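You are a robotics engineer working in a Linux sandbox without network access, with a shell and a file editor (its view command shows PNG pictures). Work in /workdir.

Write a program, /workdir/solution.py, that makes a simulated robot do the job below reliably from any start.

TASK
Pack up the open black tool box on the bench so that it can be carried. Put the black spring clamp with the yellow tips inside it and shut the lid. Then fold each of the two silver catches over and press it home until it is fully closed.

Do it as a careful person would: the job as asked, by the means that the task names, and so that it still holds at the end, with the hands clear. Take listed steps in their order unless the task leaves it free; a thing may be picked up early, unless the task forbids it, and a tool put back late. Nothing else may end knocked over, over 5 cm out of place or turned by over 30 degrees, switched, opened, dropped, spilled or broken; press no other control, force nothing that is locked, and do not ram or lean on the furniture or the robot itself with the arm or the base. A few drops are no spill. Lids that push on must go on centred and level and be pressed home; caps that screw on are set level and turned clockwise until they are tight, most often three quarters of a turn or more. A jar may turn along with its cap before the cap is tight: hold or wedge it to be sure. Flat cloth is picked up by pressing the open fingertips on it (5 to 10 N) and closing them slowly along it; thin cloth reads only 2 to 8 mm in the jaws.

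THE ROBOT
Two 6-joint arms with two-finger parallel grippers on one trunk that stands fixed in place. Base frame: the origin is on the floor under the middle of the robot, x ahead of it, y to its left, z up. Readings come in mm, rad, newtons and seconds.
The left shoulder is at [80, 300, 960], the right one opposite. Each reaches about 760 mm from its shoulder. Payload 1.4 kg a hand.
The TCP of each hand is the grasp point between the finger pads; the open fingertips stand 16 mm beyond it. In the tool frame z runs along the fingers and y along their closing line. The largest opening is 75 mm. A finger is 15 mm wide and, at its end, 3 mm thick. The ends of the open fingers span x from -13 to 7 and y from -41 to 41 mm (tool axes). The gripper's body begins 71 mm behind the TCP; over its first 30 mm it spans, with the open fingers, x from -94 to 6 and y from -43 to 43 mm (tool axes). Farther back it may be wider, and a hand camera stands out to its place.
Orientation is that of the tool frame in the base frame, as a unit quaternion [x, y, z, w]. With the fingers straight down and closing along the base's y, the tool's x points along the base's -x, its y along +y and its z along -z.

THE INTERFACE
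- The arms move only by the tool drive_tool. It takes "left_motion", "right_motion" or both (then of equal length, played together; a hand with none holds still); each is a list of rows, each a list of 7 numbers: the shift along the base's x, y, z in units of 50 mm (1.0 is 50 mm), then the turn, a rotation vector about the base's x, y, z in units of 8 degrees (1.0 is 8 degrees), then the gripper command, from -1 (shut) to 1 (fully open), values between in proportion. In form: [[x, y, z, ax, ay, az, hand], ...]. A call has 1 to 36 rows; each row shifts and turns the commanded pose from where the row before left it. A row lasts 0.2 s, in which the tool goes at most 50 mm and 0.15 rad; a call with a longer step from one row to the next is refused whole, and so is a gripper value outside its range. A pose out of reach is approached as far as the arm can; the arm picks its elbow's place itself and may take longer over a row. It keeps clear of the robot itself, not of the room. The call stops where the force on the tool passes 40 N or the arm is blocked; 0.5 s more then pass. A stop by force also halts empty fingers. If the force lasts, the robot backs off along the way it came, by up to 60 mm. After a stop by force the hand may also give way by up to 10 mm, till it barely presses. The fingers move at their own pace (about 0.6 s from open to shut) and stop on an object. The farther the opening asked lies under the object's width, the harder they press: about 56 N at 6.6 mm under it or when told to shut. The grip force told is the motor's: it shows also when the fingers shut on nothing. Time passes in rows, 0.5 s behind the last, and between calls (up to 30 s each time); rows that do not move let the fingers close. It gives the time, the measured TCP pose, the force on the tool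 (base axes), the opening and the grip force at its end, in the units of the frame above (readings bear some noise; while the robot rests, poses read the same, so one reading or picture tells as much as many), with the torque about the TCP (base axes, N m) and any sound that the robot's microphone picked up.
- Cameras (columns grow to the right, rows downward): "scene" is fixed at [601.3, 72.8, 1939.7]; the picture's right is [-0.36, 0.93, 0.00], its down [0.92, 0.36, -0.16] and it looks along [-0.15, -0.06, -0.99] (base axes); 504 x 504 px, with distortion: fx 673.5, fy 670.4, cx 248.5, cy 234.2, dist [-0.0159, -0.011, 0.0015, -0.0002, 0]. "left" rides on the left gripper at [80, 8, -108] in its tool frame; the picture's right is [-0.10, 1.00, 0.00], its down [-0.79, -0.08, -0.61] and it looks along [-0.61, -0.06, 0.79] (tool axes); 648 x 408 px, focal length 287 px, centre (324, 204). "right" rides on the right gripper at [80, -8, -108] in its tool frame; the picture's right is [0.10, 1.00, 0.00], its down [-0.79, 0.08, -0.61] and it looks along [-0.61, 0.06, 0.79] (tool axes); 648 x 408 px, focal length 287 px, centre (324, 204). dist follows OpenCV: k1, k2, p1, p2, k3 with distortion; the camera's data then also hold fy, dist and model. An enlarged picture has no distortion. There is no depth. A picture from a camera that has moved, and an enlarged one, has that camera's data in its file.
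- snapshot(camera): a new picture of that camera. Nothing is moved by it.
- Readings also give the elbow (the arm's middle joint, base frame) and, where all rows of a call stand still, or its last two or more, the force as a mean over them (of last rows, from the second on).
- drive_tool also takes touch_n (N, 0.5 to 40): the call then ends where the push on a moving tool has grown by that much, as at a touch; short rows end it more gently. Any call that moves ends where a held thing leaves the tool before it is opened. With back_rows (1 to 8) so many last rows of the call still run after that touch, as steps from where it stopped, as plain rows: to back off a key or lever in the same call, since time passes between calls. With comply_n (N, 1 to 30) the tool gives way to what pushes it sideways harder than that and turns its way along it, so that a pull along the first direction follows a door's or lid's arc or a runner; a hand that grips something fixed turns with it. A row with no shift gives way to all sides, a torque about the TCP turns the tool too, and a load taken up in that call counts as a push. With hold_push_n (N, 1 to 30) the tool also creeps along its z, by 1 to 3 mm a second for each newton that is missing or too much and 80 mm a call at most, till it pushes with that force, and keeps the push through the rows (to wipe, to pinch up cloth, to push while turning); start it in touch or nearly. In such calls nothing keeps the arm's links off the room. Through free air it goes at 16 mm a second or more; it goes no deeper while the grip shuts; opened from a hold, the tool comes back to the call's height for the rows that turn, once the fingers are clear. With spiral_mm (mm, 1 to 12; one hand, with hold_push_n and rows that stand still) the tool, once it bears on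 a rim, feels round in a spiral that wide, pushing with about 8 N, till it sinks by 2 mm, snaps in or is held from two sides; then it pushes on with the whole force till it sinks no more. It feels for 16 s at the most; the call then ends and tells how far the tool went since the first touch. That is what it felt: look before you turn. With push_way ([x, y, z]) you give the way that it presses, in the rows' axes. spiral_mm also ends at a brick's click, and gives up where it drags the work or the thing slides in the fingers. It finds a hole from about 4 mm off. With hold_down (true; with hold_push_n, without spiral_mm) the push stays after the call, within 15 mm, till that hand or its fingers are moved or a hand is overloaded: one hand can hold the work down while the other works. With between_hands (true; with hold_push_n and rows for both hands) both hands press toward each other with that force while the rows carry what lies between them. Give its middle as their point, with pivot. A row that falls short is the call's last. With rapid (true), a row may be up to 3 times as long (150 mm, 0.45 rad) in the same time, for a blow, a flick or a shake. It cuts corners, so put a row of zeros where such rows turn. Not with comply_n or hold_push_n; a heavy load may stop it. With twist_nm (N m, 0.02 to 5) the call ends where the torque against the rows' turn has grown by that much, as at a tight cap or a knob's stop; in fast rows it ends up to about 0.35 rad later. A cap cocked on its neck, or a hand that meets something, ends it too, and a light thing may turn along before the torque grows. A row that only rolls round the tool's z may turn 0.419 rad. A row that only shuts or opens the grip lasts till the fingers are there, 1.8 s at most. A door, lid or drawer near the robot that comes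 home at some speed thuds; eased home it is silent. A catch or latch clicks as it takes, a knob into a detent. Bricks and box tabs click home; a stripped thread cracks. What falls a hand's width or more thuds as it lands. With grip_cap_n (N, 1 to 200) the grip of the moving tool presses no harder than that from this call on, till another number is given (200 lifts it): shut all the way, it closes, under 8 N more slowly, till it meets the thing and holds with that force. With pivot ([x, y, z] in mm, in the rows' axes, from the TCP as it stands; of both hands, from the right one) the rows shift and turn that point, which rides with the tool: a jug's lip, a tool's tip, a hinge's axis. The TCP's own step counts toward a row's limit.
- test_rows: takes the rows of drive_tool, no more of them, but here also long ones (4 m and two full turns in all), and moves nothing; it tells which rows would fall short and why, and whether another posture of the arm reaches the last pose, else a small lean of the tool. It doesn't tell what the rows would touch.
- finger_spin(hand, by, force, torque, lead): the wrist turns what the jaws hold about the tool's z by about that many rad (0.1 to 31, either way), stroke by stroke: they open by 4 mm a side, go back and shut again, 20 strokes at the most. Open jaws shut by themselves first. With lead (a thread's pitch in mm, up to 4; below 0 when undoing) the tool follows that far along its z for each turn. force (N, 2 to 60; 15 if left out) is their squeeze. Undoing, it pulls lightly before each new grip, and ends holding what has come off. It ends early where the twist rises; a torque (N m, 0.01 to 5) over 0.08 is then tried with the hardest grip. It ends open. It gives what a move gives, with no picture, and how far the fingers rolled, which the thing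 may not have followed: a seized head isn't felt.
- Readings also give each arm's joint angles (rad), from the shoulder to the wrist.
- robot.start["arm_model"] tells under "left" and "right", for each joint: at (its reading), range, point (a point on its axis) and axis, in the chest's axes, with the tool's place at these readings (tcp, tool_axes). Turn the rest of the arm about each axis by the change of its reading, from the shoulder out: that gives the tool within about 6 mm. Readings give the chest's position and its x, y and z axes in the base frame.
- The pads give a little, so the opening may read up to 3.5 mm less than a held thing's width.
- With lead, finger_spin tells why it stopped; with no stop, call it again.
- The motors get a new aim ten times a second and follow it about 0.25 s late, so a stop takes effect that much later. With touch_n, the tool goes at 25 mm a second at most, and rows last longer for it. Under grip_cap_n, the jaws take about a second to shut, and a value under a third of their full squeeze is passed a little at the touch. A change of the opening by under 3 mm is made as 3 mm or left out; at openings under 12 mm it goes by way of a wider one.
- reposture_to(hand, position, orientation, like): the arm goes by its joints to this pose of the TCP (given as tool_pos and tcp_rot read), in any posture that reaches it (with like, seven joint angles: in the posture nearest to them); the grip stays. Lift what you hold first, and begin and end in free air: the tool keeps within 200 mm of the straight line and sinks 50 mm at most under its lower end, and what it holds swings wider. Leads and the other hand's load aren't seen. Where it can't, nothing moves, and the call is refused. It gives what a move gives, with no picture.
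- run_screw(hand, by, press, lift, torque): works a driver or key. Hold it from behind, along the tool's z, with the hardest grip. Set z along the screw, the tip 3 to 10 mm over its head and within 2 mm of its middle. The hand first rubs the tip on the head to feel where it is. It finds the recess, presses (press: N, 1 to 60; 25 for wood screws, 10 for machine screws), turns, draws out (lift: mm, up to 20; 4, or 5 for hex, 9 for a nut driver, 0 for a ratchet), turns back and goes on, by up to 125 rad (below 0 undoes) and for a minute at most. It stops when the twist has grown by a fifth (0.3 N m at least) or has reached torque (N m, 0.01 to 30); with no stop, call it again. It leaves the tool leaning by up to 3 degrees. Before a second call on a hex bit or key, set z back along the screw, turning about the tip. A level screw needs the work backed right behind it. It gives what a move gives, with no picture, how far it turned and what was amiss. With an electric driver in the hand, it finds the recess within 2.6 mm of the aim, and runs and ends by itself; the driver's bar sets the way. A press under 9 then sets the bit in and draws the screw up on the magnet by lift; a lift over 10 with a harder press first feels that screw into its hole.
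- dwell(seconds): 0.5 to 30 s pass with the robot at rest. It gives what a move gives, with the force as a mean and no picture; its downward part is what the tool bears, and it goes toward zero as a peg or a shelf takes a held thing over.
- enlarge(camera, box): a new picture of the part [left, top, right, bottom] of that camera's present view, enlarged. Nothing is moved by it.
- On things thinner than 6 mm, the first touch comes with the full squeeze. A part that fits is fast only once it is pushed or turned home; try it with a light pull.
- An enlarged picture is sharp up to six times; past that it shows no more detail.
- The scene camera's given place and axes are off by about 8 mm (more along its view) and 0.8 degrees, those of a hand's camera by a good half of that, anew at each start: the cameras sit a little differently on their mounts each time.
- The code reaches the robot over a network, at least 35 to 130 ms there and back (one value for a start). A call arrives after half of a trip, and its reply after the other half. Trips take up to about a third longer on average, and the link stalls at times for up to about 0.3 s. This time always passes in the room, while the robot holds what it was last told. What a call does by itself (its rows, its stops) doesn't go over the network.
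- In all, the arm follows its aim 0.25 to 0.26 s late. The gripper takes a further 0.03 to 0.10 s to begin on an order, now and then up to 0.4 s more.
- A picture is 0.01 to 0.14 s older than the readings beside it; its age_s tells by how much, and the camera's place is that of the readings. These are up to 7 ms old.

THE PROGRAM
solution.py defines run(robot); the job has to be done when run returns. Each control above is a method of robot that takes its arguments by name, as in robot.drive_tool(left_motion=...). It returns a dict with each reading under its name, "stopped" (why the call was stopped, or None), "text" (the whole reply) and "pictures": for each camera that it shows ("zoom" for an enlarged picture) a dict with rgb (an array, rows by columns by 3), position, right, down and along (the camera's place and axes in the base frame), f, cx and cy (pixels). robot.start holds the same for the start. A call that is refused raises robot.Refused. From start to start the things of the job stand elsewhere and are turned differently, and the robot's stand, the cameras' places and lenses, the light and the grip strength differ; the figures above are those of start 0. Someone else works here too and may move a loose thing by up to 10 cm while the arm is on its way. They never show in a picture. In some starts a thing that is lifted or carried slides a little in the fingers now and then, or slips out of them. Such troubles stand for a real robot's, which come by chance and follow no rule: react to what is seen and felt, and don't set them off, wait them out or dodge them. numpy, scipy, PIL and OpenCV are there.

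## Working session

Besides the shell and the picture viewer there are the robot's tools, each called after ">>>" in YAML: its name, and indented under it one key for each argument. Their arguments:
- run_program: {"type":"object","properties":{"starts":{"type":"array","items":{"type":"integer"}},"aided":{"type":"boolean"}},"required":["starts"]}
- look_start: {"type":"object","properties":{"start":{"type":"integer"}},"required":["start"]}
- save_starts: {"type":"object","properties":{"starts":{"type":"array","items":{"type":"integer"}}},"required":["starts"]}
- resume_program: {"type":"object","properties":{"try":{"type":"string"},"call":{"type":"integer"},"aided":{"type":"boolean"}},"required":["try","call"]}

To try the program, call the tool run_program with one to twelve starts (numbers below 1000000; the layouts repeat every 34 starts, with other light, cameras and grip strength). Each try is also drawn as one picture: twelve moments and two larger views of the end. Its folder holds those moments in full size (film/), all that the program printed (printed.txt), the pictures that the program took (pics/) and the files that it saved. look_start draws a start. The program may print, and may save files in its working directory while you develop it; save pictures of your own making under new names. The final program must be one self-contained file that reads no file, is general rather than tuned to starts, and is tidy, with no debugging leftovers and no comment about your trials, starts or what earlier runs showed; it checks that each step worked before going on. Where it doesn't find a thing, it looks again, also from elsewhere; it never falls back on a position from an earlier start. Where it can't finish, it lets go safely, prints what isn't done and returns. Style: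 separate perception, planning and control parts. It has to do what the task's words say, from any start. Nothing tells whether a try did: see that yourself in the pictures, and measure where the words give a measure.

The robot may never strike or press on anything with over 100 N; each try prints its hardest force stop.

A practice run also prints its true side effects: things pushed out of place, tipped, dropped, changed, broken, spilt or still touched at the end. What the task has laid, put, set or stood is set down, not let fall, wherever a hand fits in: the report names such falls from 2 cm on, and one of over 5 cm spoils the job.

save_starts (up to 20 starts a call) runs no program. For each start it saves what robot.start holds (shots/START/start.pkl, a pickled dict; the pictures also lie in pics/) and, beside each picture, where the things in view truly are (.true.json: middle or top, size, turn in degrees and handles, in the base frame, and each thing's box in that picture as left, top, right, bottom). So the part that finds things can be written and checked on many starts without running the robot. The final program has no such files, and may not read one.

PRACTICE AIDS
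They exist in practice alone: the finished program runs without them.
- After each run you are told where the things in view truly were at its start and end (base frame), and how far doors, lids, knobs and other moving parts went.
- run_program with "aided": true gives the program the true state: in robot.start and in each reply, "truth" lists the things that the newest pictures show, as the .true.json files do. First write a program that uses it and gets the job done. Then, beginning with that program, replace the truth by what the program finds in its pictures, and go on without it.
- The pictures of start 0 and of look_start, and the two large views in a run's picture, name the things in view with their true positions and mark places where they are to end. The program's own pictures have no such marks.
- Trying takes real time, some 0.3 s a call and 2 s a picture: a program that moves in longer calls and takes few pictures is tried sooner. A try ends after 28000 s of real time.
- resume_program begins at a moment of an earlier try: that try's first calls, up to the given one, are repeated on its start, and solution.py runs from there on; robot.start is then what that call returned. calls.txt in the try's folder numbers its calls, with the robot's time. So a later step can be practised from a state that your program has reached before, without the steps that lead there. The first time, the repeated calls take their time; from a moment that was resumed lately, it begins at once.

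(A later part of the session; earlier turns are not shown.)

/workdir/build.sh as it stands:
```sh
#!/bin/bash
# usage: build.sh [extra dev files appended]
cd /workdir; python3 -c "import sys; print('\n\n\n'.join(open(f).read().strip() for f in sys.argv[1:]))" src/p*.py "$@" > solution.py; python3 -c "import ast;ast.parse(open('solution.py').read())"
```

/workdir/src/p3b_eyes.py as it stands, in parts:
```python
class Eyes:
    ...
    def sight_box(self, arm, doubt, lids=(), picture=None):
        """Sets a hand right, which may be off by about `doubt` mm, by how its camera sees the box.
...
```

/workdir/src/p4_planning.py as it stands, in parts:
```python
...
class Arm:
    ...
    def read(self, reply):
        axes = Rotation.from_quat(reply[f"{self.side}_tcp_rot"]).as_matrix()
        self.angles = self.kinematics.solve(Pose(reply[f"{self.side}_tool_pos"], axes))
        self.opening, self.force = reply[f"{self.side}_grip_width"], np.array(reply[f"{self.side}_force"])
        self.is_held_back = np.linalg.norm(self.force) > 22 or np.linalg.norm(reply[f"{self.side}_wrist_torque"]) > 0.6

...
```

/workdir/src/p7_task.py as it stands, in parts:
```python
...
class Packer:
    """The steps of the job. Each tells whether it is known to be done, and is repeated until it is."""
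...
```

```bash
cd /workdir; cd dev && python3 sm.py 034; cd ..; cut -c1-170 runs/034_start113/dbg.txt | sed 's/TRUE box.*100.0\]//' | awk '/close_catch/{f=1} f' | grep -v "follow r\|watch_box" | head -150
```

```text
start113 T g[-33 27] L lid p5 K c0 c0 box+4+1 b c0 box+7+1 K c1 box+3+1 Kb end | fb.85 wb.76 fc.86 sc.56 hp.59 
start114 T g[23 0] L lid p5 K c0 K c1 box+6+0 K end | fb.68 wb.68 fc.80 sc.82 hp.81 
start115 T g[8 0] L lid p5 K c0 K c1 box+6+1 Kb end | fb.79 wb.64 fc.80 sc.74 hp.65 
start117 T g[22 0] L lid p5 K c0 K c1 K end | fb.82 wb.78 fc.91 sc.74 hp.84 
start118 T g[-18 23] L lid p5 K c0 K c1 Kb end | fb.72 wb.70 fc.80 sc.72 hp.76 
start119 T g[-50 35] L lid p5 K c0 K c1 box+5+2 K end | fb.83 wb.74 fc.87 sc.68 hp.67 
start120 T g[-55 36] L lid p5 K c0 K c1 box+5+0 Kb end | fb.85 wb.80 fc.85 sc.65 hp.61 
start121 T g[24 0] L lid p5 K c0 K c1 Kb end | fb.85 wb.79 fc.89 sc.85 hp.81 
start122 T g[-55 -35] no:sight_clamp !the clamp is no longer where it was') BACK T g[-33 27] L lid p5 K c0 K c1 box+4-1 Kb end | fb.80 wb.75 fc.83 sc.72 hp.60 
start123 T g[28 25]  18 ['stopped in row 16 (left hand): the held thing left the tool; the commanded !a move was cut short (stopped in row 16 (left hand): BACK T g[-24 30] L slide[2, 2, -3, -8, -4, -4] lid p5 K c0 K c1 K end | fb.76 wb.73 fc.84 sc.75 hp.61 
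start124 T g[12 0] g[-28 26] L no:held_pose lid p5 K c0 K c1 K end | fb.82 wb.74 fc.82 sc.73 hp.75 
start125 T g[-20 -23] g[21 0] L lid p5 K c0 K c1 K end | fb.85 wb.79 fc.82 sc.67 hp.83 
[53] close_catch 0
[53] take_bearings left
    [54] follow l at [-107.  361.  232.] err [ 0.4 -0.3  2.8] 0.5d F [4. 2. 2.] w 0 
  [56/p21] sight_box left -> True lid 0.0 [(0.87, 244, 92)] hand+=[ 0.9  0.6  1.2  0.3  0.2 -0.1]  0.2s
    [57] grip l 0 -> 0.0
    [58] follow l at [-116.  217.   47.] err [-0.1 -0.1 -1.7] 0.5d F [0. 1. 2.] w 0 
  [59/p22] sight_box left -> True lid 0.0 [(0.78, 149, 72)] hand+=[-1.5  1.1 -5.6 -0.7  0.9 -0.5]  0.1s
    [60] follow l at [-117.  161.   51.] err [-0.8  2.7 -1.7] 0.5d F [ 4.  2. -1.] w 0 
    [61] follow l at [-116.  138.  137.] err [-0.1  0.5 -4. ] 0.7d F [-0.  1. -3.] w 0 touch
    [62] follow l at [-118.  147.  139.] err [-1.6 -2.7 -6.1] 0.8d F [-0. -1. -4.] w 0 
    [63] follow l at [-118.  147.  139.] err [-2.1 -2.5 -6.1] 1.5d F [-3. -2. -4.] w 0 
    [64] follow l at [-117.  150.  140.] err [-0.   0.4 -3.7] 0.5d F [ 2. -1. -3.] w 0 
[64] back_box
    [65] grip r 0 -> 0.0
    press axes [ 26. -96. -14.] [ 19.  95. -26.]
     [68] press l [-113.   132.7  146.4] F [ 1.  1. -1.] off 3 r [-111.8 -115.9  150.1] F [ 5. -3. -0.] off 3
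     [69] press l [-115.3  127.7  148.3] F [ 0.  0. -2.] off 8 r [-114.  -111.7  150.2] F [ 4. -2. -0.] off 4
     [70] press l [-117.9  123.   147.2] F [-2.  1. -1.] off 12 r [-116.4 -107.   150.4] F [ 0. -1. -1.] off 4
     [71] press l [-117.3  118.4  145.5] F [-2.  1.  1.] off 15 r [-114.7 -102.5  151.7] F [ 2. -1.  0.] off 5
     [72] press l [-117.3  115.5  145.6] F [-3.  1.  3.] off 19 r [-115.6  -96.8  152.8] F [ 1. -1. -0.] off 4
     [73] press l [-116.9  111.   145.4] F [-2.  3.  4.] off 23 r [-115.5  -95.1  152.8] F [ 0. -1. -1.] off 6
     [74] press l [-116.7  110.3  144.9] F [-1.  3.  5.] off 27 r [-115.5  -94.7  152.9] F [-2. -3. -2.] off 11
     [75] press l [-116.   106.2  145. ] F [-2.  4.  5.] off 30 r [-115.5  -93.7  152.8] F [-3. -5. -2.] off 15
     [76] press l [-115.9  105.7  145. ] F [-3.  7.  6.] off 35 r [-115.3  -93.2  152.8] F [ -1. -10.  -1.] off 19
     [77] press l [-115.7  105.   144.8] F [-4. 10.  7.] off 40 r [-114.8  -92.9  152.7] F [ -2. -12.   0.] off 21
     [78] press l [-115.6  104.8  144.7] F [-3. 11.  7.] off 45 r [-114.3  -92.6  152.7] F [ -1. -14.   0.] off 25
     [79] press l [-115.3  104.2  144.5] F [-3. 15.  8.] off 51 r [-114.   -92.7  152.7] F [ -2. -15.   2.] off 26
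     [80] press l [-115.1  103.8  144.4] F [-3. 17.  9.] off 56 r [-113.5  -92.2  152.8] F [ -2. -18.   0.] off 32
     [81] press l [-115.   103.6  144.3] F [-1. 19. 10.] off 61 r [-113.1  -91.7  152.6] F [ -3. -17.  -0.] off 36
     [82] press l [-114.6  103.4  144.1] F [-4. 21.  8.] off 65 r [-112.6  -91.3  152.8] F [ -4. -18.   0.] off 42
     [83] press l [-114.6  103.2  144. ] F [-2. 22. 11.] off 69 r [-112.7  -91.   153. ] F [ -4. -21.  -1.] off 47
     [84] press l [-114.5  102.9  144. ] F [-5. 24. 12.] off 75 r [-112.8  -90.5  153.1] F [ -1. -24.   1.] off 52
     [85] press l [-114.8  102.5  143.9] F [-2. 28. 12.] off 80 r [-112.7  -90.   153.1] F [ -2. -26.   1.] off 57
     [86] press l [-114.4  102.3  143.7] F [-2. 29. 12.] off 84 r [-112.2  -89.5  153.2] F [ -4. -28.   2.] off 63
     [87] press l [-114.4  102.   143.6] F [-2. 31. 13.] off 90 r [-112.   -89.2  153.1] F [ -5. -31.   2.] off 68
     [88] press l [-114.   102.1  143.6] F [-5. 31. 12.] off 88 r [-111.4  -88.9  152.9] F [ -7. -28.   1.] off 67
     [89] press l [-108.4  136.1  147.6] F [ 5. -1. -1.] off 5 r [-113.9 -114.6  151.1] F [-0.  2. -0.] off 2
    [90] follow l at [-114.  182.  147.] err [2.2 1.9 6.1] 1.4d F [-6. -2.  1.] w 0 
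[91] close_catch 0
[91] take_bearings left
    [92] follow l at [-108.  361.  235.] err [-0.4  0.5  6.3] 0.9d F [2. 1. 1.] w 0 
  [94/p24] sight_box left -> True lid 0.0 [(0.81, 242, 80)] hand+=[ 1.8  1.6  5.1  0.8 -0.8 -0.1]  0.2s
    [95] grip l 0 -> 0.0
    [96] follow l at [-115.  217.   50.] err [ 0.8 -0.5  1.3] 0.5d F [-1.  1.  2.] w 0 
  [97/p25] sight_box left -> True lid 0.0 [(0.75, 149, 67)] hand+=[-1.6  1.  -6.8 -1.   1.  -0.8]  0.2s
    [98] follow l at [-117.  158.   53.] err [-0.6 -0.1 -0. ] 0.2d F [ 3.  1. -2.] w 0 
    [99] follow l at [-115.  143.  137.] err [ 0.9  5.2 -3.6] 0.2d F [-1.  4. -2.] w 0 touch
    [100] follow l at [-117.  150.  139.] err [-0.5  0.4 -6.2] 0.8d F [-0. -1. -3.] w 0 
    [101] follow l at [-115.  149.  149.] err [ 0.2 -0.9  4. ] 0.5d F [ 1. -0. -2.] w 0 
    [102] follow l at [-115.  149.  149.] err [ 0.1 -0.2  2.5] 0.4d F [-1.  1.  0.] w 0 
[102] back_box
    [103] grip r 0 -> 0.0
    press axes [ 26. -96. -12.] [ 19.  95. -25.]
     [106] press l [-113.3  129.7  144.8] F [-3.  0.  0.] off 4 r [-112.8 -112.8  151.7] F [ 5. -2.  0.] off 2
     [107] press l [-115.5  124.6  145.2] F [-3.  0.  1.] off 3 r [-115.  -110.2  151.3] F [-1.  0. -0.] off 3
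     [108] press l [-115.6  119.   147.4] F [-4.  1.  0.] off 4 r [-115.8 -104.5  150.7] F [ 1. -0. -1.] off 4
     [109] press l [-116.7  113.2  147.5] F [-4.  1.  0.] off 4 r [-116.8 -100.4  152.8] F [ 0. -1. -1.] off 4
     [110] press l [-116.7  108.2  147.4] F [-3.  2.  1.] off 4 r [-116.2  -98.   153.6] F [ 2. -4.  0.] off 6
     [111] press l [-116.2  104.5  145.6] F [-5.  1.  0.] off 4 r [-115.3  -97.9  153.8] F [ 1. -4.  0.] off 7
     [112] press l [-115.9  104.2  145.5] F [-5.  5.  0.] off 8 r [-115.   -97.8  153.8] F [ 1. -7.  0.] off 8
     [113] press l [-114.3  103.7  145.6] F [-7.  8. -0.] off 12 r [-112.7  -97.4  153.7] F [-0. -7.  0.] off 11
     [114] press l [-114.1  103.5  145.6] F [-5.  9.  0.] off 16 r [-112.8  -97.   153.8] F [  1. -10.   0.] off 17
     [115] press l [-113.4  103.3  145.5] F [-4. 11. -1.] off 21 r [-112.4  -96.6  154.2] F [  2. -12.   0.] off 22
     [116] press l [-112.6  102.8  145.6] F [-3. 15. -0.] off 26 r [-111.   -96.1  154.2] F [ -1. -12.   1.] off 27
     [117] press l [-112.5  102.6  145.6] F [-2. 16. -1.] off 28 r [-111.2  -95.7  154.3] F [  1. -13.   1.] off 33
     [118] press l [-112.5  102.6  145.6] F [-1. 16. -3.] off 30 r [-111.5  -95.4  154. ] F [ -3. -14.   1.] off 39
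     [119] press l [-111.9  102.6  145.7] F [-0. 16. -1.] off 33 r [-111.3  -94.8  154.2] F [  1. -20.   3.] off 44
     [120] press l [-112.1  102.3  145.6] F [ 1. 20. -2.] off 39 r [-111.3  -94.7  154.1] F [  1. -18.   3.] off 45
     [121] press l [-111.9  102.2  145.4] F [-2. 22. -2.] off 44 r [-111.2  -94.3  154.2] F [  3. -22.   3.] off 51
     [122] press l [-112.   102.   145.5] F [-3. 25. -3.] off 49 r [-111.1  -93.6  154.3] F [  2. -22.   5.] off 56
     [123] press l [-112.1  101.8  145.5] F [-3. 26. -2.] off 52 r [-111.4  -93.2  154.3] F [ -1. -22.   3.] off 62
     [124] press l [-111.9  101.9  145.4] F [-6. 27. -3.] off 52 r [-111.6  -92.6  154.2] F [  1. -28.   5.] off 67
     [125] press l [-112.   101.7  145.5] F [-1. 29. -2.] off 58 r [-111.8  -92.1  154.3] F [ -1. -26.   4.] off 73
     [126] press l [-111.1  101.7  145.5] F [-2. 31. -3.] off 61 r [-110.9  -91.6  154.2] F [  1. -30.   5.] off 79
   !! call 127 ['stopped in row 3 (right hand): the arm was blocked (hand on something outside); the commanded pose is now the measured one']
     [128] press l [-108.1  126.9  143.4] F [ 0. -1. -2.] off 7 r [-118.3 -108.9  151.7] F [-5.  2. -0.] off 9
    [129] follow l at [-114.  174.  149.] err [ 0.9 -4.8 -0. ] 1.0d F [-3. -2. -2.] w 0 
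[130] close_catch 0
[130] take_bearings left
    [131] follow l at [-106.  359.  232.] err [ 0.8 -1.8  3.4] 0.3d F [ 2.  1. -1.] w 0 
  [133/p27] sight_box left -> True lid 0.0 [(0.8, 243, 78)] hand+=[ 2.6 -0.2  7.1  1.5 -0.6 -0. ]  0.1s
    [134] grip l 0 -> 0.0
    [135] follow l at [-116.  217.   47.] err [ 0.6 -0.4 -1.5] 0.4d F [0. 2. 2.] w 0 
  [136/p28] sight_box left -> True lid 0.0 [(0.72, 150, 60)] hand+=[-2.3  1.6 -5.1 -0.6  1.  -0.5]  0.1s
    [137] follow l at [-116.  158.   52.] err [ 0.2 -0.3 -0.6] 0.5d F [ 3.  1. -3.] w 0 
    [138] follow l at [-116.  141.  138.] err [ 0.5  3.4 -2.7] 0.2d F [ 0.  3. -3.] w 0 touch
    [139] follow l at [-117.  147.  139.] err [-0.9 -2.3 -5.7] 0.7d F [-0. -2. -4.] w 0 
    [140] follow l at [-116.  148.  140.] err [-0.6 -1.  -3.7] 0.7d F [ 3.  0. -3.] w 0 
    [141] follow l at [-118.  148.  140.] err [ 0. -0. -3.] 0.7d F [ 3.  0. -4.] w 0 
[141] back_box
    [142] grip r 0 -> 0.0
    press axes [ 26. -96. -14.] [ 19.  95. -26.]
     [146] press l [-114.4  131.3  138.1] F [ 2.  1. -3.] off 9 r [-114.  -115.   151.1] F [-0. -1. -0.] off 2
     [147] press l [-115.   130.4  137.8] F [ 2.  3. -2.] off 12 r [-116.1 -109.7  151.7] F [-0. -0. -1.] off 3
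     [148] press l [-115.4  129.4  137.8] F [ 0.  4. -3.] off 13 r [-119.2 -103.8  152.6] F [ 0. -1. -0.] off 1
     [149] press l [-115.3  129.5  137.8] F [-3.  2. -3.] off 13 r [-117.8  -99.9  152.9] F [ 3. -3.  0.] off 3
     [150] press l [-115.6  128.9  137.8] F [-2.  5. -4.] off 18 r [-117.7  -99.1  152.8] F [ 1. -5.  1.] off 7
     [151] press l [-115.5  128.1  138.1] F [-2.  8. -4.] off 22 r [-117.9  -98.7  152.7] F [-2. -7.  0.] off 12
     [152] press l [-116.1  125.1  137. ] F [-3.  9. -3.] off 25 r [-118.   -98.2  152.6] F [  0. -10.   0.] off 17
     [153] press l [-116.4  121.2  135.6] F [-3.  9. -4.] off 28 r [-117.6  -97.3  152.7] F [ -0. -12.   1.] off 22
     [154] press l [-116.   119.3  135.2] F [-3. 13. -4.] off 32 r [-116.8  -96.8  152.7] F [  0. -14.   1.] off 24
     [155] press l [-115.3  118.3  135.5] F [-4. 14. -5.] off 37 r [-115.5  -96.   152.8] F [  1. -14.   2.] off 29
   !! call 156 ['heard: click']
     [156] press l [-114.6  116.9  135.7] F [-2. 17. -4.] off 43 r [-115.   -95.4  152.9] F [ -3. -14.   0.] off 34
     [157] press l [-112.   133.1  141.4] F [ 4. -1. -2.] off 4 r [-114.4 -117.4  152.4] F [-0.  1. -1.] off 3
    [158] follow l at [-118.  179.  141.] err [-0.7  0.3  0.6] 0.6d F [-4. -1. -0.] w 0 
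[159] close_catch 1
[159] take_bearings left
    [160] follow l at [-108.  362.  235.] err [0.1 1.  6.3] 0.8d F [ 2. -1.  1.] w 0 
  [162/p30] sight_box left -> True lid 0.0 [(0.81, 219, 76)] hand+=[-0.4 -2.3  5.7  1.  -0.7  0. ]  0.2s
    [163] grip l 0 -> 0.0
    [164] follow l at [107. 217.  53.] err [1.4 0.2 4.4] 0.3d F [-4.  0.  1.] w 0 
  [165/p31] sight_box left -> True lid 0.0 [(0.57, 125, 30)] hand+=[-3.8 -3.6  1.5 -0.8  1.1 -1.2]  0.1s
    [166] follow l at [105. 158.  51.] err [-0.4  0.7 -2. ] 0.3d F [ 5. -0. -3.] w 0 
    [167] follow l at [106. 138. 133.] err [ 0.6  1.4 -7.6] 0.8d F [ 0.  0. -3.] w 0 touch
    [168] follow l at [106. 148. 140.] err [ 0.6 -0.9 -4.7] 0.5d F [-0. -1. -4.] w 0 
    [169] follow l at [106. 147. 143.] err [ 0.5 -0.6 -2.2] 0.4d F [11. -1. -3.] w 0 
[169] back_box
    [170] grip r 0 -> 0.0
    press axes [ 37. -92. -13.] [ 32.  91. -26.]
     [177] press l [109.1 128.5 140.7] F [ 5.  2. -1.] off 15 r [ 106.3 -106.4  147.8] F [ 6. -1. -1.] off 5
     [178] press l [105.3 120.1 139.3] F [ 0.  2. -2.] off 22 r [102.3 -94.1 155.1] F [-8.  0. -1.] off 6
     [179] press l [105.2 119.2 139.2] F [-1.  4. -2.] off 32 r [102.9 -92.7 155.4] F [-1. -5.  3.] off 20
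     [180] press l [105.  118.1 139.2] F [-6.  7. -1.] off 47 r [105.5 -91.3 155.6] F [-2. -6.  2.] off 29
     [181] press l [105.7 116.9 139.8] F [-7. 10. -2.] off 62 r [106.2 -90.2 155.5] F [ -3. -10.   2.] off 44
     [182] press l [109.  114.9 139.8] F [-7. 12. -3.] off 77 r [109.6 -89.6 155.9] F [-10. -11.   1.] off 60
     [183] press l [110.1 113.9 139.9] F [-5. 15. -0.] off 93 r [112.  -88.1 156.3] F [ -8. -13.   1.] off 75
   !! call 184 ['heard: click', 'stopped in row 4 (left hand): the arm was blocked (hand on something outside); the commanded pose is now the measured one']
     [185] press l [103.4 121.2 142.9] F [12. -2. -1.] off 14 r [ 105.6 -107.6  154. ] F [-9.  1. -2.] off 13
    [186] follow l at [ 99. 169. 141.] err [-6.9 -8.8 -2.6] 3.8d F [ 2. -1. -2.] w 0 
[187] stand_clear
    [188] follow l at [-111.  358.  235.] err [-3.1 -2.7  6. ] 1.9d F [ 1. -0. -1.] w 0 
```

```bash
cd /workdir && grep -n "CATCH" src/p0_geometry.py src/p1_shapes.py src/p4_planning.py src/p5_moves.py | cut -c1-190; grep -n -A22 "^def fold_path" src/p5_moves.py; grep -n -A26 "^def plan_touch" src/p5_moves.py; grep -n -A12 "^FINGER" src/p1_shapes.py | head -40; grep -n -A22 "def correct" src/p*.py
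```

```text
src/p1_shapes.py:10:CATCH_PLACES, CATCH_HINGE, CATCH_OPEN = (-112.0, 112.0), (107.0, 91.0), 100.0
src/p1_shapes.py:11:CATCH_HALF_WIDTH, CATCH_LENGTH, CATCH_FACE = 16.6, 62.0, 7.0
src/p1_shapes.py:37:    return box @ Pose((place, *CATCH_HINGE), turn(-np.radians(angle) * X))
src/p4_planning.py:173:        self.lid, self.catches, self.left_out = LID_OPEN, [CATCH_OPEN, CATCH_OPEN], ()
src/p4_planning.py:204:        for index, (place, angle) in enumerate(zip(CATCH_PLACES, self.catches)):
src/p4_planning.py:206:            parts[f"catch {index}"] = block_distance(plate, (-CATCH_HALF_WIDTH - 2, 0, -8),
src/p4_planning.py:207:                                                     (CATCH_HALF_WIDTH + 2, CATCH_FACE + 6, CATCH_LENGTH + 4))
src/p5_moves.py:310:    return room.box.place(np.c_[np.full(len(turns), CATCH_PLACES[index]), radii * np.cos(np.radians(turns)),
src/p5_moves.py:311:                                radii * np.sin(np.radians(turns))] + (0, *CATCH_HINGE))
306:def fold_path(room, index):
307-    """Places of the fingertips that go in under a catch and swing it up against the lid."""
308-    turns, radii = np.array([(-25, 105), (-35, 78), *((angle, 54) for angle in (-48, -30)),
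309-                             *((angle, 50) for angle in range(-12, 73, 12))], float).T
310-    return room.box.place(np.c_[np.full(len(turns), CATCH_PLACES[index]), radii * np.cos(np.radians(turns)),
311-                                radii * np.sin(np.radians(turns))] + (0, *CATCH_HINGE))
312-
313-
267:def plan_touch(arm, stages, way, force=HARDEST_PUSH):
268-    """The tool's axes for taking the shut fingertips through stages and pushing along `way`, the stiffer the better."""
269-    axes = any_tool_axes(7.5)
270-    axes = axes[axes[..., 2] @ way > 0.4]
271-    best_score, best = -np.inf, None
272-    for option, score in zip(*rank_axes(arm, stages, axes, 40 * axes[..., 2] @ way)):
273-        angles = arm.angles_for(hand_at(stages[-1][0], option))
274-        bent = give(arm, angles, force * way)
275-        score -= 0.15 * np.linalg.norm(np.diff(arm.kinematics.forward(np.array([angles, angles + bent])).p, axis=0))
276-        if score > best_score and arm.margin(angles + bent) > 0:
277-            best_score, best = score, option
278-    if best is None:
279-        raise Mishap(f"the {arm.side} fingertips do not reach their place")
280-    return best
281-
282-
283-def plan_lid_push(room, arm, last, force):
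284-    """Hand poses that come up behind the lid and push it down to an angle with the fingertips."""
285-    angles = np.linspace(room.lid, last, 10)
286-    lids = [lid_pose(room.box, angle) for angle in angles]
287-    places = np.array([lids[0].at(LID_SPOT + 45 * Z), *(lid.at(LID_SPOT) for lid in lids)])
288-    stages = [(places[0], room), *zip(places[1::3], map(room.with_lid, angles[::3]))]
289-    return hand_at(places, plan_touch(arm, stages, -lids[5].R[:, 2], force))
290-
291-
292-def plan_lid_rest(room, arm, first):
293-    """Hand poses in which the flat of the shut fingers bears the lid's rim from an angle nearly down to the box,
13:FINGERTIP = np.array([0.0, 0.0, 16.0])
14-
15-# A finger's sections: tool z, lowest tool x and thickness. Its other edge runs straight along FINGER_EDGE.
16:FINGER = np.array([(16, -5, 2.1), (8, -12.2, 3.6), (0, -18.7, 5.1), (-11, -25.5, 7), (-28, -36.6, 14.1),
17-                   (-42, -60, 20), (-52, -96, 21), (-66, -96, 21)])
18:FINGER_EDGE = 6.4
19-
20-# Middle lines of one half of the clamp: x, y, z and radius.
21-CLAMP_ARM = np.array([(-70, 35, 12, 6), (-40, 28.5, 12, 7), (-15, 22, 12, 7), (5, 20, 12, 6.5), (33, 19.5, 12, 6.5),
22-                      (50, 14, 12, 6.5)])
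23-CLAMP_SLEEVE = np.array([(-83, 40.3, 12, 7), (-38, 36.1, 12, 7)])
24-CLAMP_JAWS = np.array([(49, 0, 12, 8.5), (68, 0, 12, 8.5)])
25-CLAMP_CORNERS = np.array([(-85, 47, 12), (-85, -47, 12), (69, 0, 12)])
26-CLAMP_LEVEL = 12.0
27-MIRROR = np.array([1, -1, 1, 1])
28-
29-
30-def lid_pose(box, angle):
src/p4_planning.py:150:    def correct(self, pose):
src/p4_planning.py-151-        """Takes this as the hand's true pose at its present readings."""
src/p4_planning.py-152-        self.shift = pose.p - self.kinematics.forward(self.angles).p
src/p4_planning.py-153-        axes = self.kinematics.jacobian(self.angles)[3:, 3:]
src/p4_planning.py-154-        for _ in range(2):
src/p4_planning.py-155-            twist = self.pose.change_to(pose)[3:]
src/p4_planning.py-156-            self.wrist_error[3:] += np.linalg.solve(axes.T @ axes + 0.2 * np.eye(3), axes.T @ twist)
src/p4_planning.py-157-
src/p4_planning.py-158-    def balls(self, angles, hand):
src/p4_planning.py-159-        """The arm's links, the motor that stands out from its wrist and the given balls of its hand."""
src/p4_planning.py-160-        at = np.array([0.5, 0.75, 1, 1.2, 1.4, 1.6, 1.8, 2, 2.5, 3])
src/p4_planning.py-161-        joints, (_, normal) = self.kinematics.links(angles), self.kinematics.plane(angles[..., 0])
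src/p4_planning.py-162-        centres = np.clip(1 - np.abs(at[:, None] - np.arange(4)), 0, 1) @ joints + self.shift
src/p4_planning.py-163-        centres[..., -1, :] += 45 * np.cross(unit(joints[..., 3, :] - joints[..., 2, :]), normal)
src/p4_planning.py-164-        links = np.concatenate([centres, np.full(centres.shape[:-1] + (1,), 44.0)], -1)
src/p4_planning.py-165-        return np.concatenate([place_balls(self.pose_at(angles), hand), links], -2)
src/p4_planning.py-166-
src/p4_planning.py-167-
src/p4_planning.py-168-class Room:
src/p4_planning.py-169-    """What stands in an arm's way: the bench, the box, the clamp, the things behind the box and the robot."""
src/p4_planning.py-170-
src/p4_planning.py-171-    def __init__(self, arms, box=None):
src/p4_planning.py-172-        self.arms, self.box, self.clamp, self.litter = arms, box, None, NO_BALLS
```

```bash
cd /workdir && cat > dev/ch.py <<'E'
import sys,glob,re
import numpy as np
rows=[]
for d in sorted(sum([glob.glob(f'/workdir/runs/{a}*') for a in sys.argv[1:]],[])):
    t=open(d+'/dbg.txt').read()
    for blk in re.split(r'\n(?=\[\d+\] (?:close_catch|stand_clear))',t)[1:]:
        if 'close_catch' not in blk.split('\n')[0]: continue
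        i=blk.split('\n')[0][-1]
        hs=[[float(x) for x in m.split()] for m in re.findall(r'sight_box left.*?hand\+=\[(.*?)\]',blk)]
        P=[([float(x) for x in a.split()],[float(x) for x in b.split()]) for a,b in re.findall(r'press l \[(.*?)\] F \[(.*?)\]',blk)]
        if len(P)<3: print(d[-12:],i,'no press','click' in blk); continue
        k=min(range(len(P)),key=lambda k:P[k][0][1]); ax=re.search(r'press axes \[(.*?)\]',blk)[1]
        print(d.split('/')[-1][4:].ljust(9),i,'K' if 'click' in blk else '-','first',np.round(P[0][0]),'deep',np.round(P[k][0]),'F',P[k][1],'dz2',hs[-1][2],'rx',hs[-1][3],'ax',ax)
E
python3 dev/ch.py 025 026 027 028 033 034 | awk '$2==0' | cut -c1-150
```

```text
start10   0 K first [-114.  132.  145.] deep [-113.  124.  146.] F [-5.0, 11.0, 0.0] dz2 1.8 rx -0.7 ax  38. -92. -12.
start11   0 K first [-113.  131.  145.] deep [-112.  125.  146.] F [-3.0, 16.0, 0.0] dz2 -8.0 rx -0.1 ax  26. -96. -13.
start12   0 K first [-114.  132.  146.] deep [-113.  122.  146.] F [-4.0, 15.0, 4.0] dz2 0.4 rx -0.9 ax  38. -91. -13.
start2    0 K first [-115.  131.  145.] deep [-114.  126.  146.] F [-3.0, 10.0, 1.0] dz2 1.6 rx -0.2 ax  49. -86. -13.
start3    0 K first [-112.  130.  146.] deep [-113.  124.  147.] F [3.0, 11.0, 2.0] dz2 -1.5 rx -0.9 ax  25. -96. -13.
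start4    0 K first [-113.  131.  146.] deep [-113.  123.  148.] F [-1.0, 11.0, 2.0] dz2 7.6 rx -0.9 ax  38. -91. -13.
start6    0 K first [-114.  132.  145.] deep [-114.  125.  146.] F [-4.0, 10.0, 1.0] dz2 -1.9 rx -0.5 ax  26. -96. -12.
start8    0 K first [-113.  132.  143.] deep [-112.  120.  146.] F [-1.0, 16.0, 3.0] dz2 9.8 rx -0.6 ax  26. -96. -13.
start13   0 K first [-115.  131.  144.] deep [-113.  105.  144.] F [0.0, 16.0, -1.0] dz2 8.1 rx -1.0 ax  39. -91. -13.
start15   0 K first [-114.  132.  146.] deep [-112.  123.  148.] F [4.0, 20.0, 5.0] dz2 1.0 rx -1.1 ax  26. -96. -13.
start16   0 K first [-113.  132.  144.] deep [-111.  124.  146.] F [-0.0, 15.0, 1.0] dz2 4.1 rx -0.8 ax  26. -96. -13.
start17   0 K first [-115.  129.  143.] deep [-114.  118.  146.] F [-1.0, 11.0, 1.0] dz2 6.1 rx -3.0 ax  25. -96. -14.
start18   0 K first [-114.  132.  145.] deep [-113.  120.  148.] F [-1.0, 14.0, 4.0] dz2 1.2 rx -0.5 ax  26. -96. -13.
start19   0 K first [-114.  131.  143.] deep [-110.  125.  145.] F [2.0, 20.0, 2.0] dz2 -3.5 rx 0.2 ax  38. -91. -14.
start20   0 K first [-112.  132.  144.] deep [-112.  124.  146.] F [-2.0, 11.0, 1.0] dz2 -6.7 rx -0.5 ax  25. -96. -13.
start22   0 K first [-114.  133.  144.] deep [-113.  113.  143.] F [-1.0, 13.0, -2.0] dz2 5.4 rx -0.5 ax  38. -92. -13.
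start23   0 K first [-112.  132.  144.] deep [-112.  115.  144.] F [4.0, 19.0, -3.0] dz2 5.1 rx -1.4 ax  26. -96. -13.
start24   0 K first [-113.  131.  141.] deep [-112.  112.  142.] F [-2.0, 14.0, 1.0] dz2 7.4 rx -0.0 ax  13. -98. -14.
start25   0 K first [-114.  132.  143.] deep [-113.  119.  146.] F [-1.0, 13.0, 3.0] dz2 -4.3 rx -0.5 ax  26. -96. -13.
start26   0 K first [-112.  131.  144.] deep [-110.  125.  145.] F [-0.0, 11.0, 2.0] dz2 -1.3 rx -0.6 ax  26. -96. -13.
start27   0 K first [-115.  131.  145.] deep [-114.  116.  143.] F [1.0, 18.0, 7.0] dz2 7.1 rx -0.8 ax  26. -96. -14.
start29   0 K first [-115.  131.  144.] deep [-113.  124.  147.] F [-2.0, 14.0, 2.0] dz2 -7.5 rx -0.5 ax  26. -96. -12.
start30   0 K first [-114.  132.  145.] deep [-115.  116.  142.] F [1.0, 15.0, 6.0] dz2 6.2 rx -1.1 ax  26. -96. -13.
start32   0 K first [-115.  133.  144.] deep [-114.  114.  143.] F [-2.0, 16.0, -0.0] dz2 -4.7 rx -0.4 ax  25. -96. -13.
start33   0 K first [-115.  132.  144.] deep [-111.  125.  145.] F [1.0, 17.0, -1.0] dz2 -2.9 rx -0.8 ax  26. -96. -13.
start0    0 K first [-114.  130.  144.] deep [-115.  122.  145.] F [-1.0, 12.0, 1.0] dz2 -3.9 rx -0.7 ax  37. -92. -13.
start1    0 K first [-115.  132.  144.] deep [-114.  127.  145.] F [-4.0, 13.0, 2.0] dz2 -5.5 rx -0.7 ax  25. -96. -13.
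start14   0 K first [-113.  131.  145.] deep [-111.  109.  145.] F [3.0, 24.0, 0.0] dz2 5.8 rx -0.2 ax  26. -96. -13.
start28   0 K first [-114.  130.  143.] deep [-113.  115.  142.] F [-5.0, 19.0, -3.0] dz2 -6.8 rx -0.2 ax  26. -96. -13.
start5    0 K first [-114.  132.  143.] deep [-112.  127.  145.] F [-4.0, 15.0, 0.0] dz2 -4.0 rx -0.3 ax  26. -96. -13.
start9    0 K first [-115.  132.  144.] deep [-114.  122.  147.] F [-2.0, 23.0, 8.0] dz2 -5.9 rx -0.5 ax  38. -92. -14.
start101  0 K first [-115.  131.  140.] deep [-117.  109.  141.] F [-2.0, 11.0, 1.0] dz2 -0.2 rx 0.3 ax  25. -96. -14.
start102  0 K first [-115.  131.  144.] deep [-113.  124.  146.] F [-2.0, 17.0, 4.0] dz2 -5.0 rx -0.7 ax  38. -91. -14.
start103  0 K first [-114.  132.  143.] deep [-116.  126.  144.] F [-4.0, 12.0, 2.0] dz2 -4.4 rx -0.6 ax  26. -96. -13.
start104  0 K first [-115.  132.  143.] deep [-113.  120.  145.] F [1.0, 19.0, 2.0] dz2 2.8 rx -0.9 ax  26. -96. -13.
start105  0 K first [-114.  132.  142.] deep [-112.  123.  145.] F [3.0, 20.0, 2.0] dz2 -2.9 rx -1.5 ax  26. -96. -13.
start106  0 K first [-114.  130.  144.] deep [-116.  122.  145.] F [-5.0, 13.0, 1.0] dz2 4.0 rx -0.7 ax  37. -92. -14.
start107  0 K first [-113.  133.  142.] deep [-112.  129.  144.] F [-4.0, 15.0, -0.0] dz2 -6.6 rx -0.1 ax  26. -96. -14.
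start108  0 K first [-114.  132.  142.] deep [-115.  114.  141.] F [-7.0, 16.0, -3.0] dz2 3.7 rx -0.0 ax  25. -96. -13.
start109  0 K first [-113.  132.  144.] deep [-113.  117.  142.] F [1.0, 16.0, -2.0] dz2 -1.9 rx -0.3 ax  38. -91. -13.
start110  0 K first [-114.  134.  142.] deep [-114.  115.  142.] F [1.0, 20.0, 5.0] dz2 3.2 rx -0.4 ax  26. -96. -13.
start111  0 K first [-113.  131.  145.] deep [-112.  126.  147.] F [-2.0, 13.0, 2.0] dz2 -4.8 rx -0.4 ax  38. -92. -13.
start112  0 K first [-114.  132.  144.] deep [-112.  124.  145.] F [-3.0, 13.0, 2.0] dz2 3.0 rx -0.4 ax  26. -96. -13.
start113  0 - first [-113.  133.  146.] deep [-114.  102.  144.] F [-2.0, 31.0, 13.0] dz2 -5.6 rx -0.7 ax  26. -96. -14.
start113  0 - first [-113.  130.  145.] deep [-112.  102.  146.] F [-1.0, 29.0, -2.0] dz2 -6.8 rx -1.0 ax  26. -96. -12.
start113  0 K first [-114.  131.  138.] deep [-115.  117.  136.] F [-2.0, 17.0, -4.0] dz2 -5.1 rx -0.6 ax  26. -96. -14.
start114  0 K first [-116.  133.  145.] deep [-112.  123.  147.] F [0.0, 16.0, 4.0] dz2 -0.6 rx -1.0 ax  38. -92. -13.
start115  0 K first [-114.  130.  143.] deep [-114.  107.  144.] F [0.0, 23.0, 2.0] dz2 7.8 rx -0.2 ax  38. -91. -14.
start117  0 K first [-113.  131.  144.] deep [-114.  122.  147.] F [-6.0, 14.0, 3.0] dz2 0.7 rx -0.8 ax  26. -96. -13.
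start118  0 K first [-114.  131.  143.] deep [-114.  125.  144.] F [-5.0, 11.0, -0.0] dz2 2.1 rx -0.1 ax  26. -96. -13.
start119  0 K first [-113.  131.  142.] deep [-112.  113.  144.] F [-2.0, 19.0, 1.0] dz2 7.2 rx -1.4 ax  25. -96. -13.
start120  0 K first [-115.  131.  145.] deep [-112.  122.  147.] F [-0.0, 18.0, 2.0] dz2 1.4 rx -1.1 ax  26. -96. -13.
start121  0 K first [-114.  131.  143.] deep [-114.  120.  142.] F [-3.0, 9.0, -2.0] dz2 -5.4 rx -0.1 ax  38. -91. -13.
start122  0 K first [-114.  131.  142.] deep [-112.  114.  140.] F [2.0, 13.0, -4.0] dz2 -3.0 rx -0.4 ax  25. -96. -13.
start123  0 K first [-115.  131.  143.] deep [-114.  126.  146.] F [-2.0, 10.0, 1.0] dz2 -4.6 rx -0.6 ax  38. -92. -13.
start124  0 K first [-115.  133.  144.] deep [-115.  122.  147.] F [-3.0, 16.0, 3.0] dz2 2.5 rx -0.7 ax  38. -92. -13.
start125  0 K first [-112.  131.  148.] deep [-113.  123.  148.] F [-0.0, 10.0, 3.0] dz2 5.9 rx -0.7 ax  26. -96. -14.
```

```bash
cd /workdir && python3 dev/ch.py 025 026 027 028 033 034 | awk '$2==1' | cut -c1-120 | awk '{print $1,$3,$9,$10,$11,$12,$13,$14,$15,$16,$17,$18}' | column -c 200; cat dev/log.py > dev/peek.py; cat >> dev/peek.py <<'E'

_bb = Packer.back_box
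def _peek(self, *a):
    arm = self.left; saved = arm.shift.copy(), arm.wrist_error.copy()
    self.eyes.sight_box(arm, 5.01); arm.shift, arm.wrist_error = saved
    _bb(self, *a)
Packer.back_box = _peek
E
./build.sh dev/peek.py; sed -n 1,12p src/p1_shapes.py; grep -n -A48 "^def box_edges" src/p2_vision.py
```

```text
# ================================================================================= shapes

BENCH_HEIGHT = 860.0
WORK_MIDDLE = np.array([560.0, 0.0, BENCH_HEIGHT])  # of the part of the bench that both arms reach
BOX_HALF_LENGTH, BOX_HALF_WIDTH, BOX_HEIGHT, BOX_FLOOR = 196.0, 100.5, 121.5, 6.0
BOX_TAPER, BOX_WALL = 5.7, 4.0
LID_HINGE, LID_OPEN = (0.0, -106.0, 124.0), 105.0
LID_HALF_LENGTH, LID_DEPTH, LID_HEIGHT = 199.0, 207.0, 54.0
LID_HANDLE = (-85.0, 90.0, 50.0), (85.0, 120.0, 82.0)
CATCH_PLACES, CATCH_HINGE, CATCH_OPEN = (-112.0, 112.0), (107.0, 91.0), 100.0
CATCH_HALF_WIDTH, CATCH_LENGTH, CATCH_FACE = 16.6, 62.0, 7.0
FULL_OPENING = 75.0
238:def box_edges(view, lid, catches):
239-    """A function that gives the edges which the box shows to a camera, in the box frame."""
240-    solids, cover = box_solids(lid), lid_pose(Pose(), lid)
241-
242-    def edges_for(camera):
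243-        parts = outline_edges(view, solids, camera, 8, SHADE)
244-        for part in parts:
245-            part.signed = cover.local(part.points)[:, 2] < (LID_HEIGHT / 2 if lid < 45 else np.inf)
246-        for place, angle in zip(CATCH_PLACES, catches):
247-            if cover.local(camera.p)[1] > LID_DEPTH + 30 and angle > 45:
248-                low, sides = (-12.5, (0, 1, 2, 3)) if lid > 6 else (2, (1, 2, 3))
249-                parts.append(plate_edges(place, 19.7, LID_DEPTH + 4.3, low, 22.4, sides).placed(cover))
250-            if camera.p[1] > BOX_HALF_WIDTH + 80 and angle > 45:
251-                parts.append(plate_edges(place, 23, CATCH_HINGE[0], 96, 125, (1, 2, 3) if lid > 6 else (1, 3)))
252-            if camera.p[1] > BOX_HALF_WIDTH:
253-                plate = plate_edges(0, CATCH_HALF_WIDTH, CATCH_FACE, 6, CATCH_LENGTH - 4, (1, 3), signed=False)
254-                parts.append(plate.placed(catch_pose(Pose(), place, angle)))
255-        return Edges.join(parts)
256-
257-    return edges_for
258-
259-
260-def clamp_edges(view):
261-    """A function that gives the outlines of the clamp's yellow parts and of its rivet, in the clamp frame."""
262-    sleeve = rounded_block((-60.7, 38.6, CLAMP_LEVEL), (24.9, 6.4, 9.9), 5.5, np.radians(-6.5))
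263-    solids = sleeve, sleeve * [1, -1, 1], rounded_block((58.1, 0, CLAMP_LEVEL), (10.2, 7.5, 11.5), 2.5)
264-    spokes = np.array([(np.cos(a), np.sin(a), 0) for a in np.radians(np.arange(0, 360, 30))])
265-    rivet = Edges(6.2 * spokes + (0.8, 0, 22.5), np.cross(Z, spokes), -spokes)
266-    arms = np.vstack([resample(line, 4)[0] for line in (CLAMP_ARM, CLAMP_ARM * MIRROR)])
267-
268-    def edges_for(camera):
269-        edges = Edges.join([rivet, *outline_edges(view, solids, camera, 3, YELLOW)])
270-        rays, centres = edges.points - camera.p, arms[:, :3] - camera.p
271-        nearest = np.minimum(rays @ centres.T / dot(rays, rays)[:, None], 1)[..., None] * rays[:, None]
272-        return edges[(np.linalg.norm(nearest - centres, axis=-1) > arms[:, 3]).all(1)]
273-
274-    return edges_forbash: column: command not found
```

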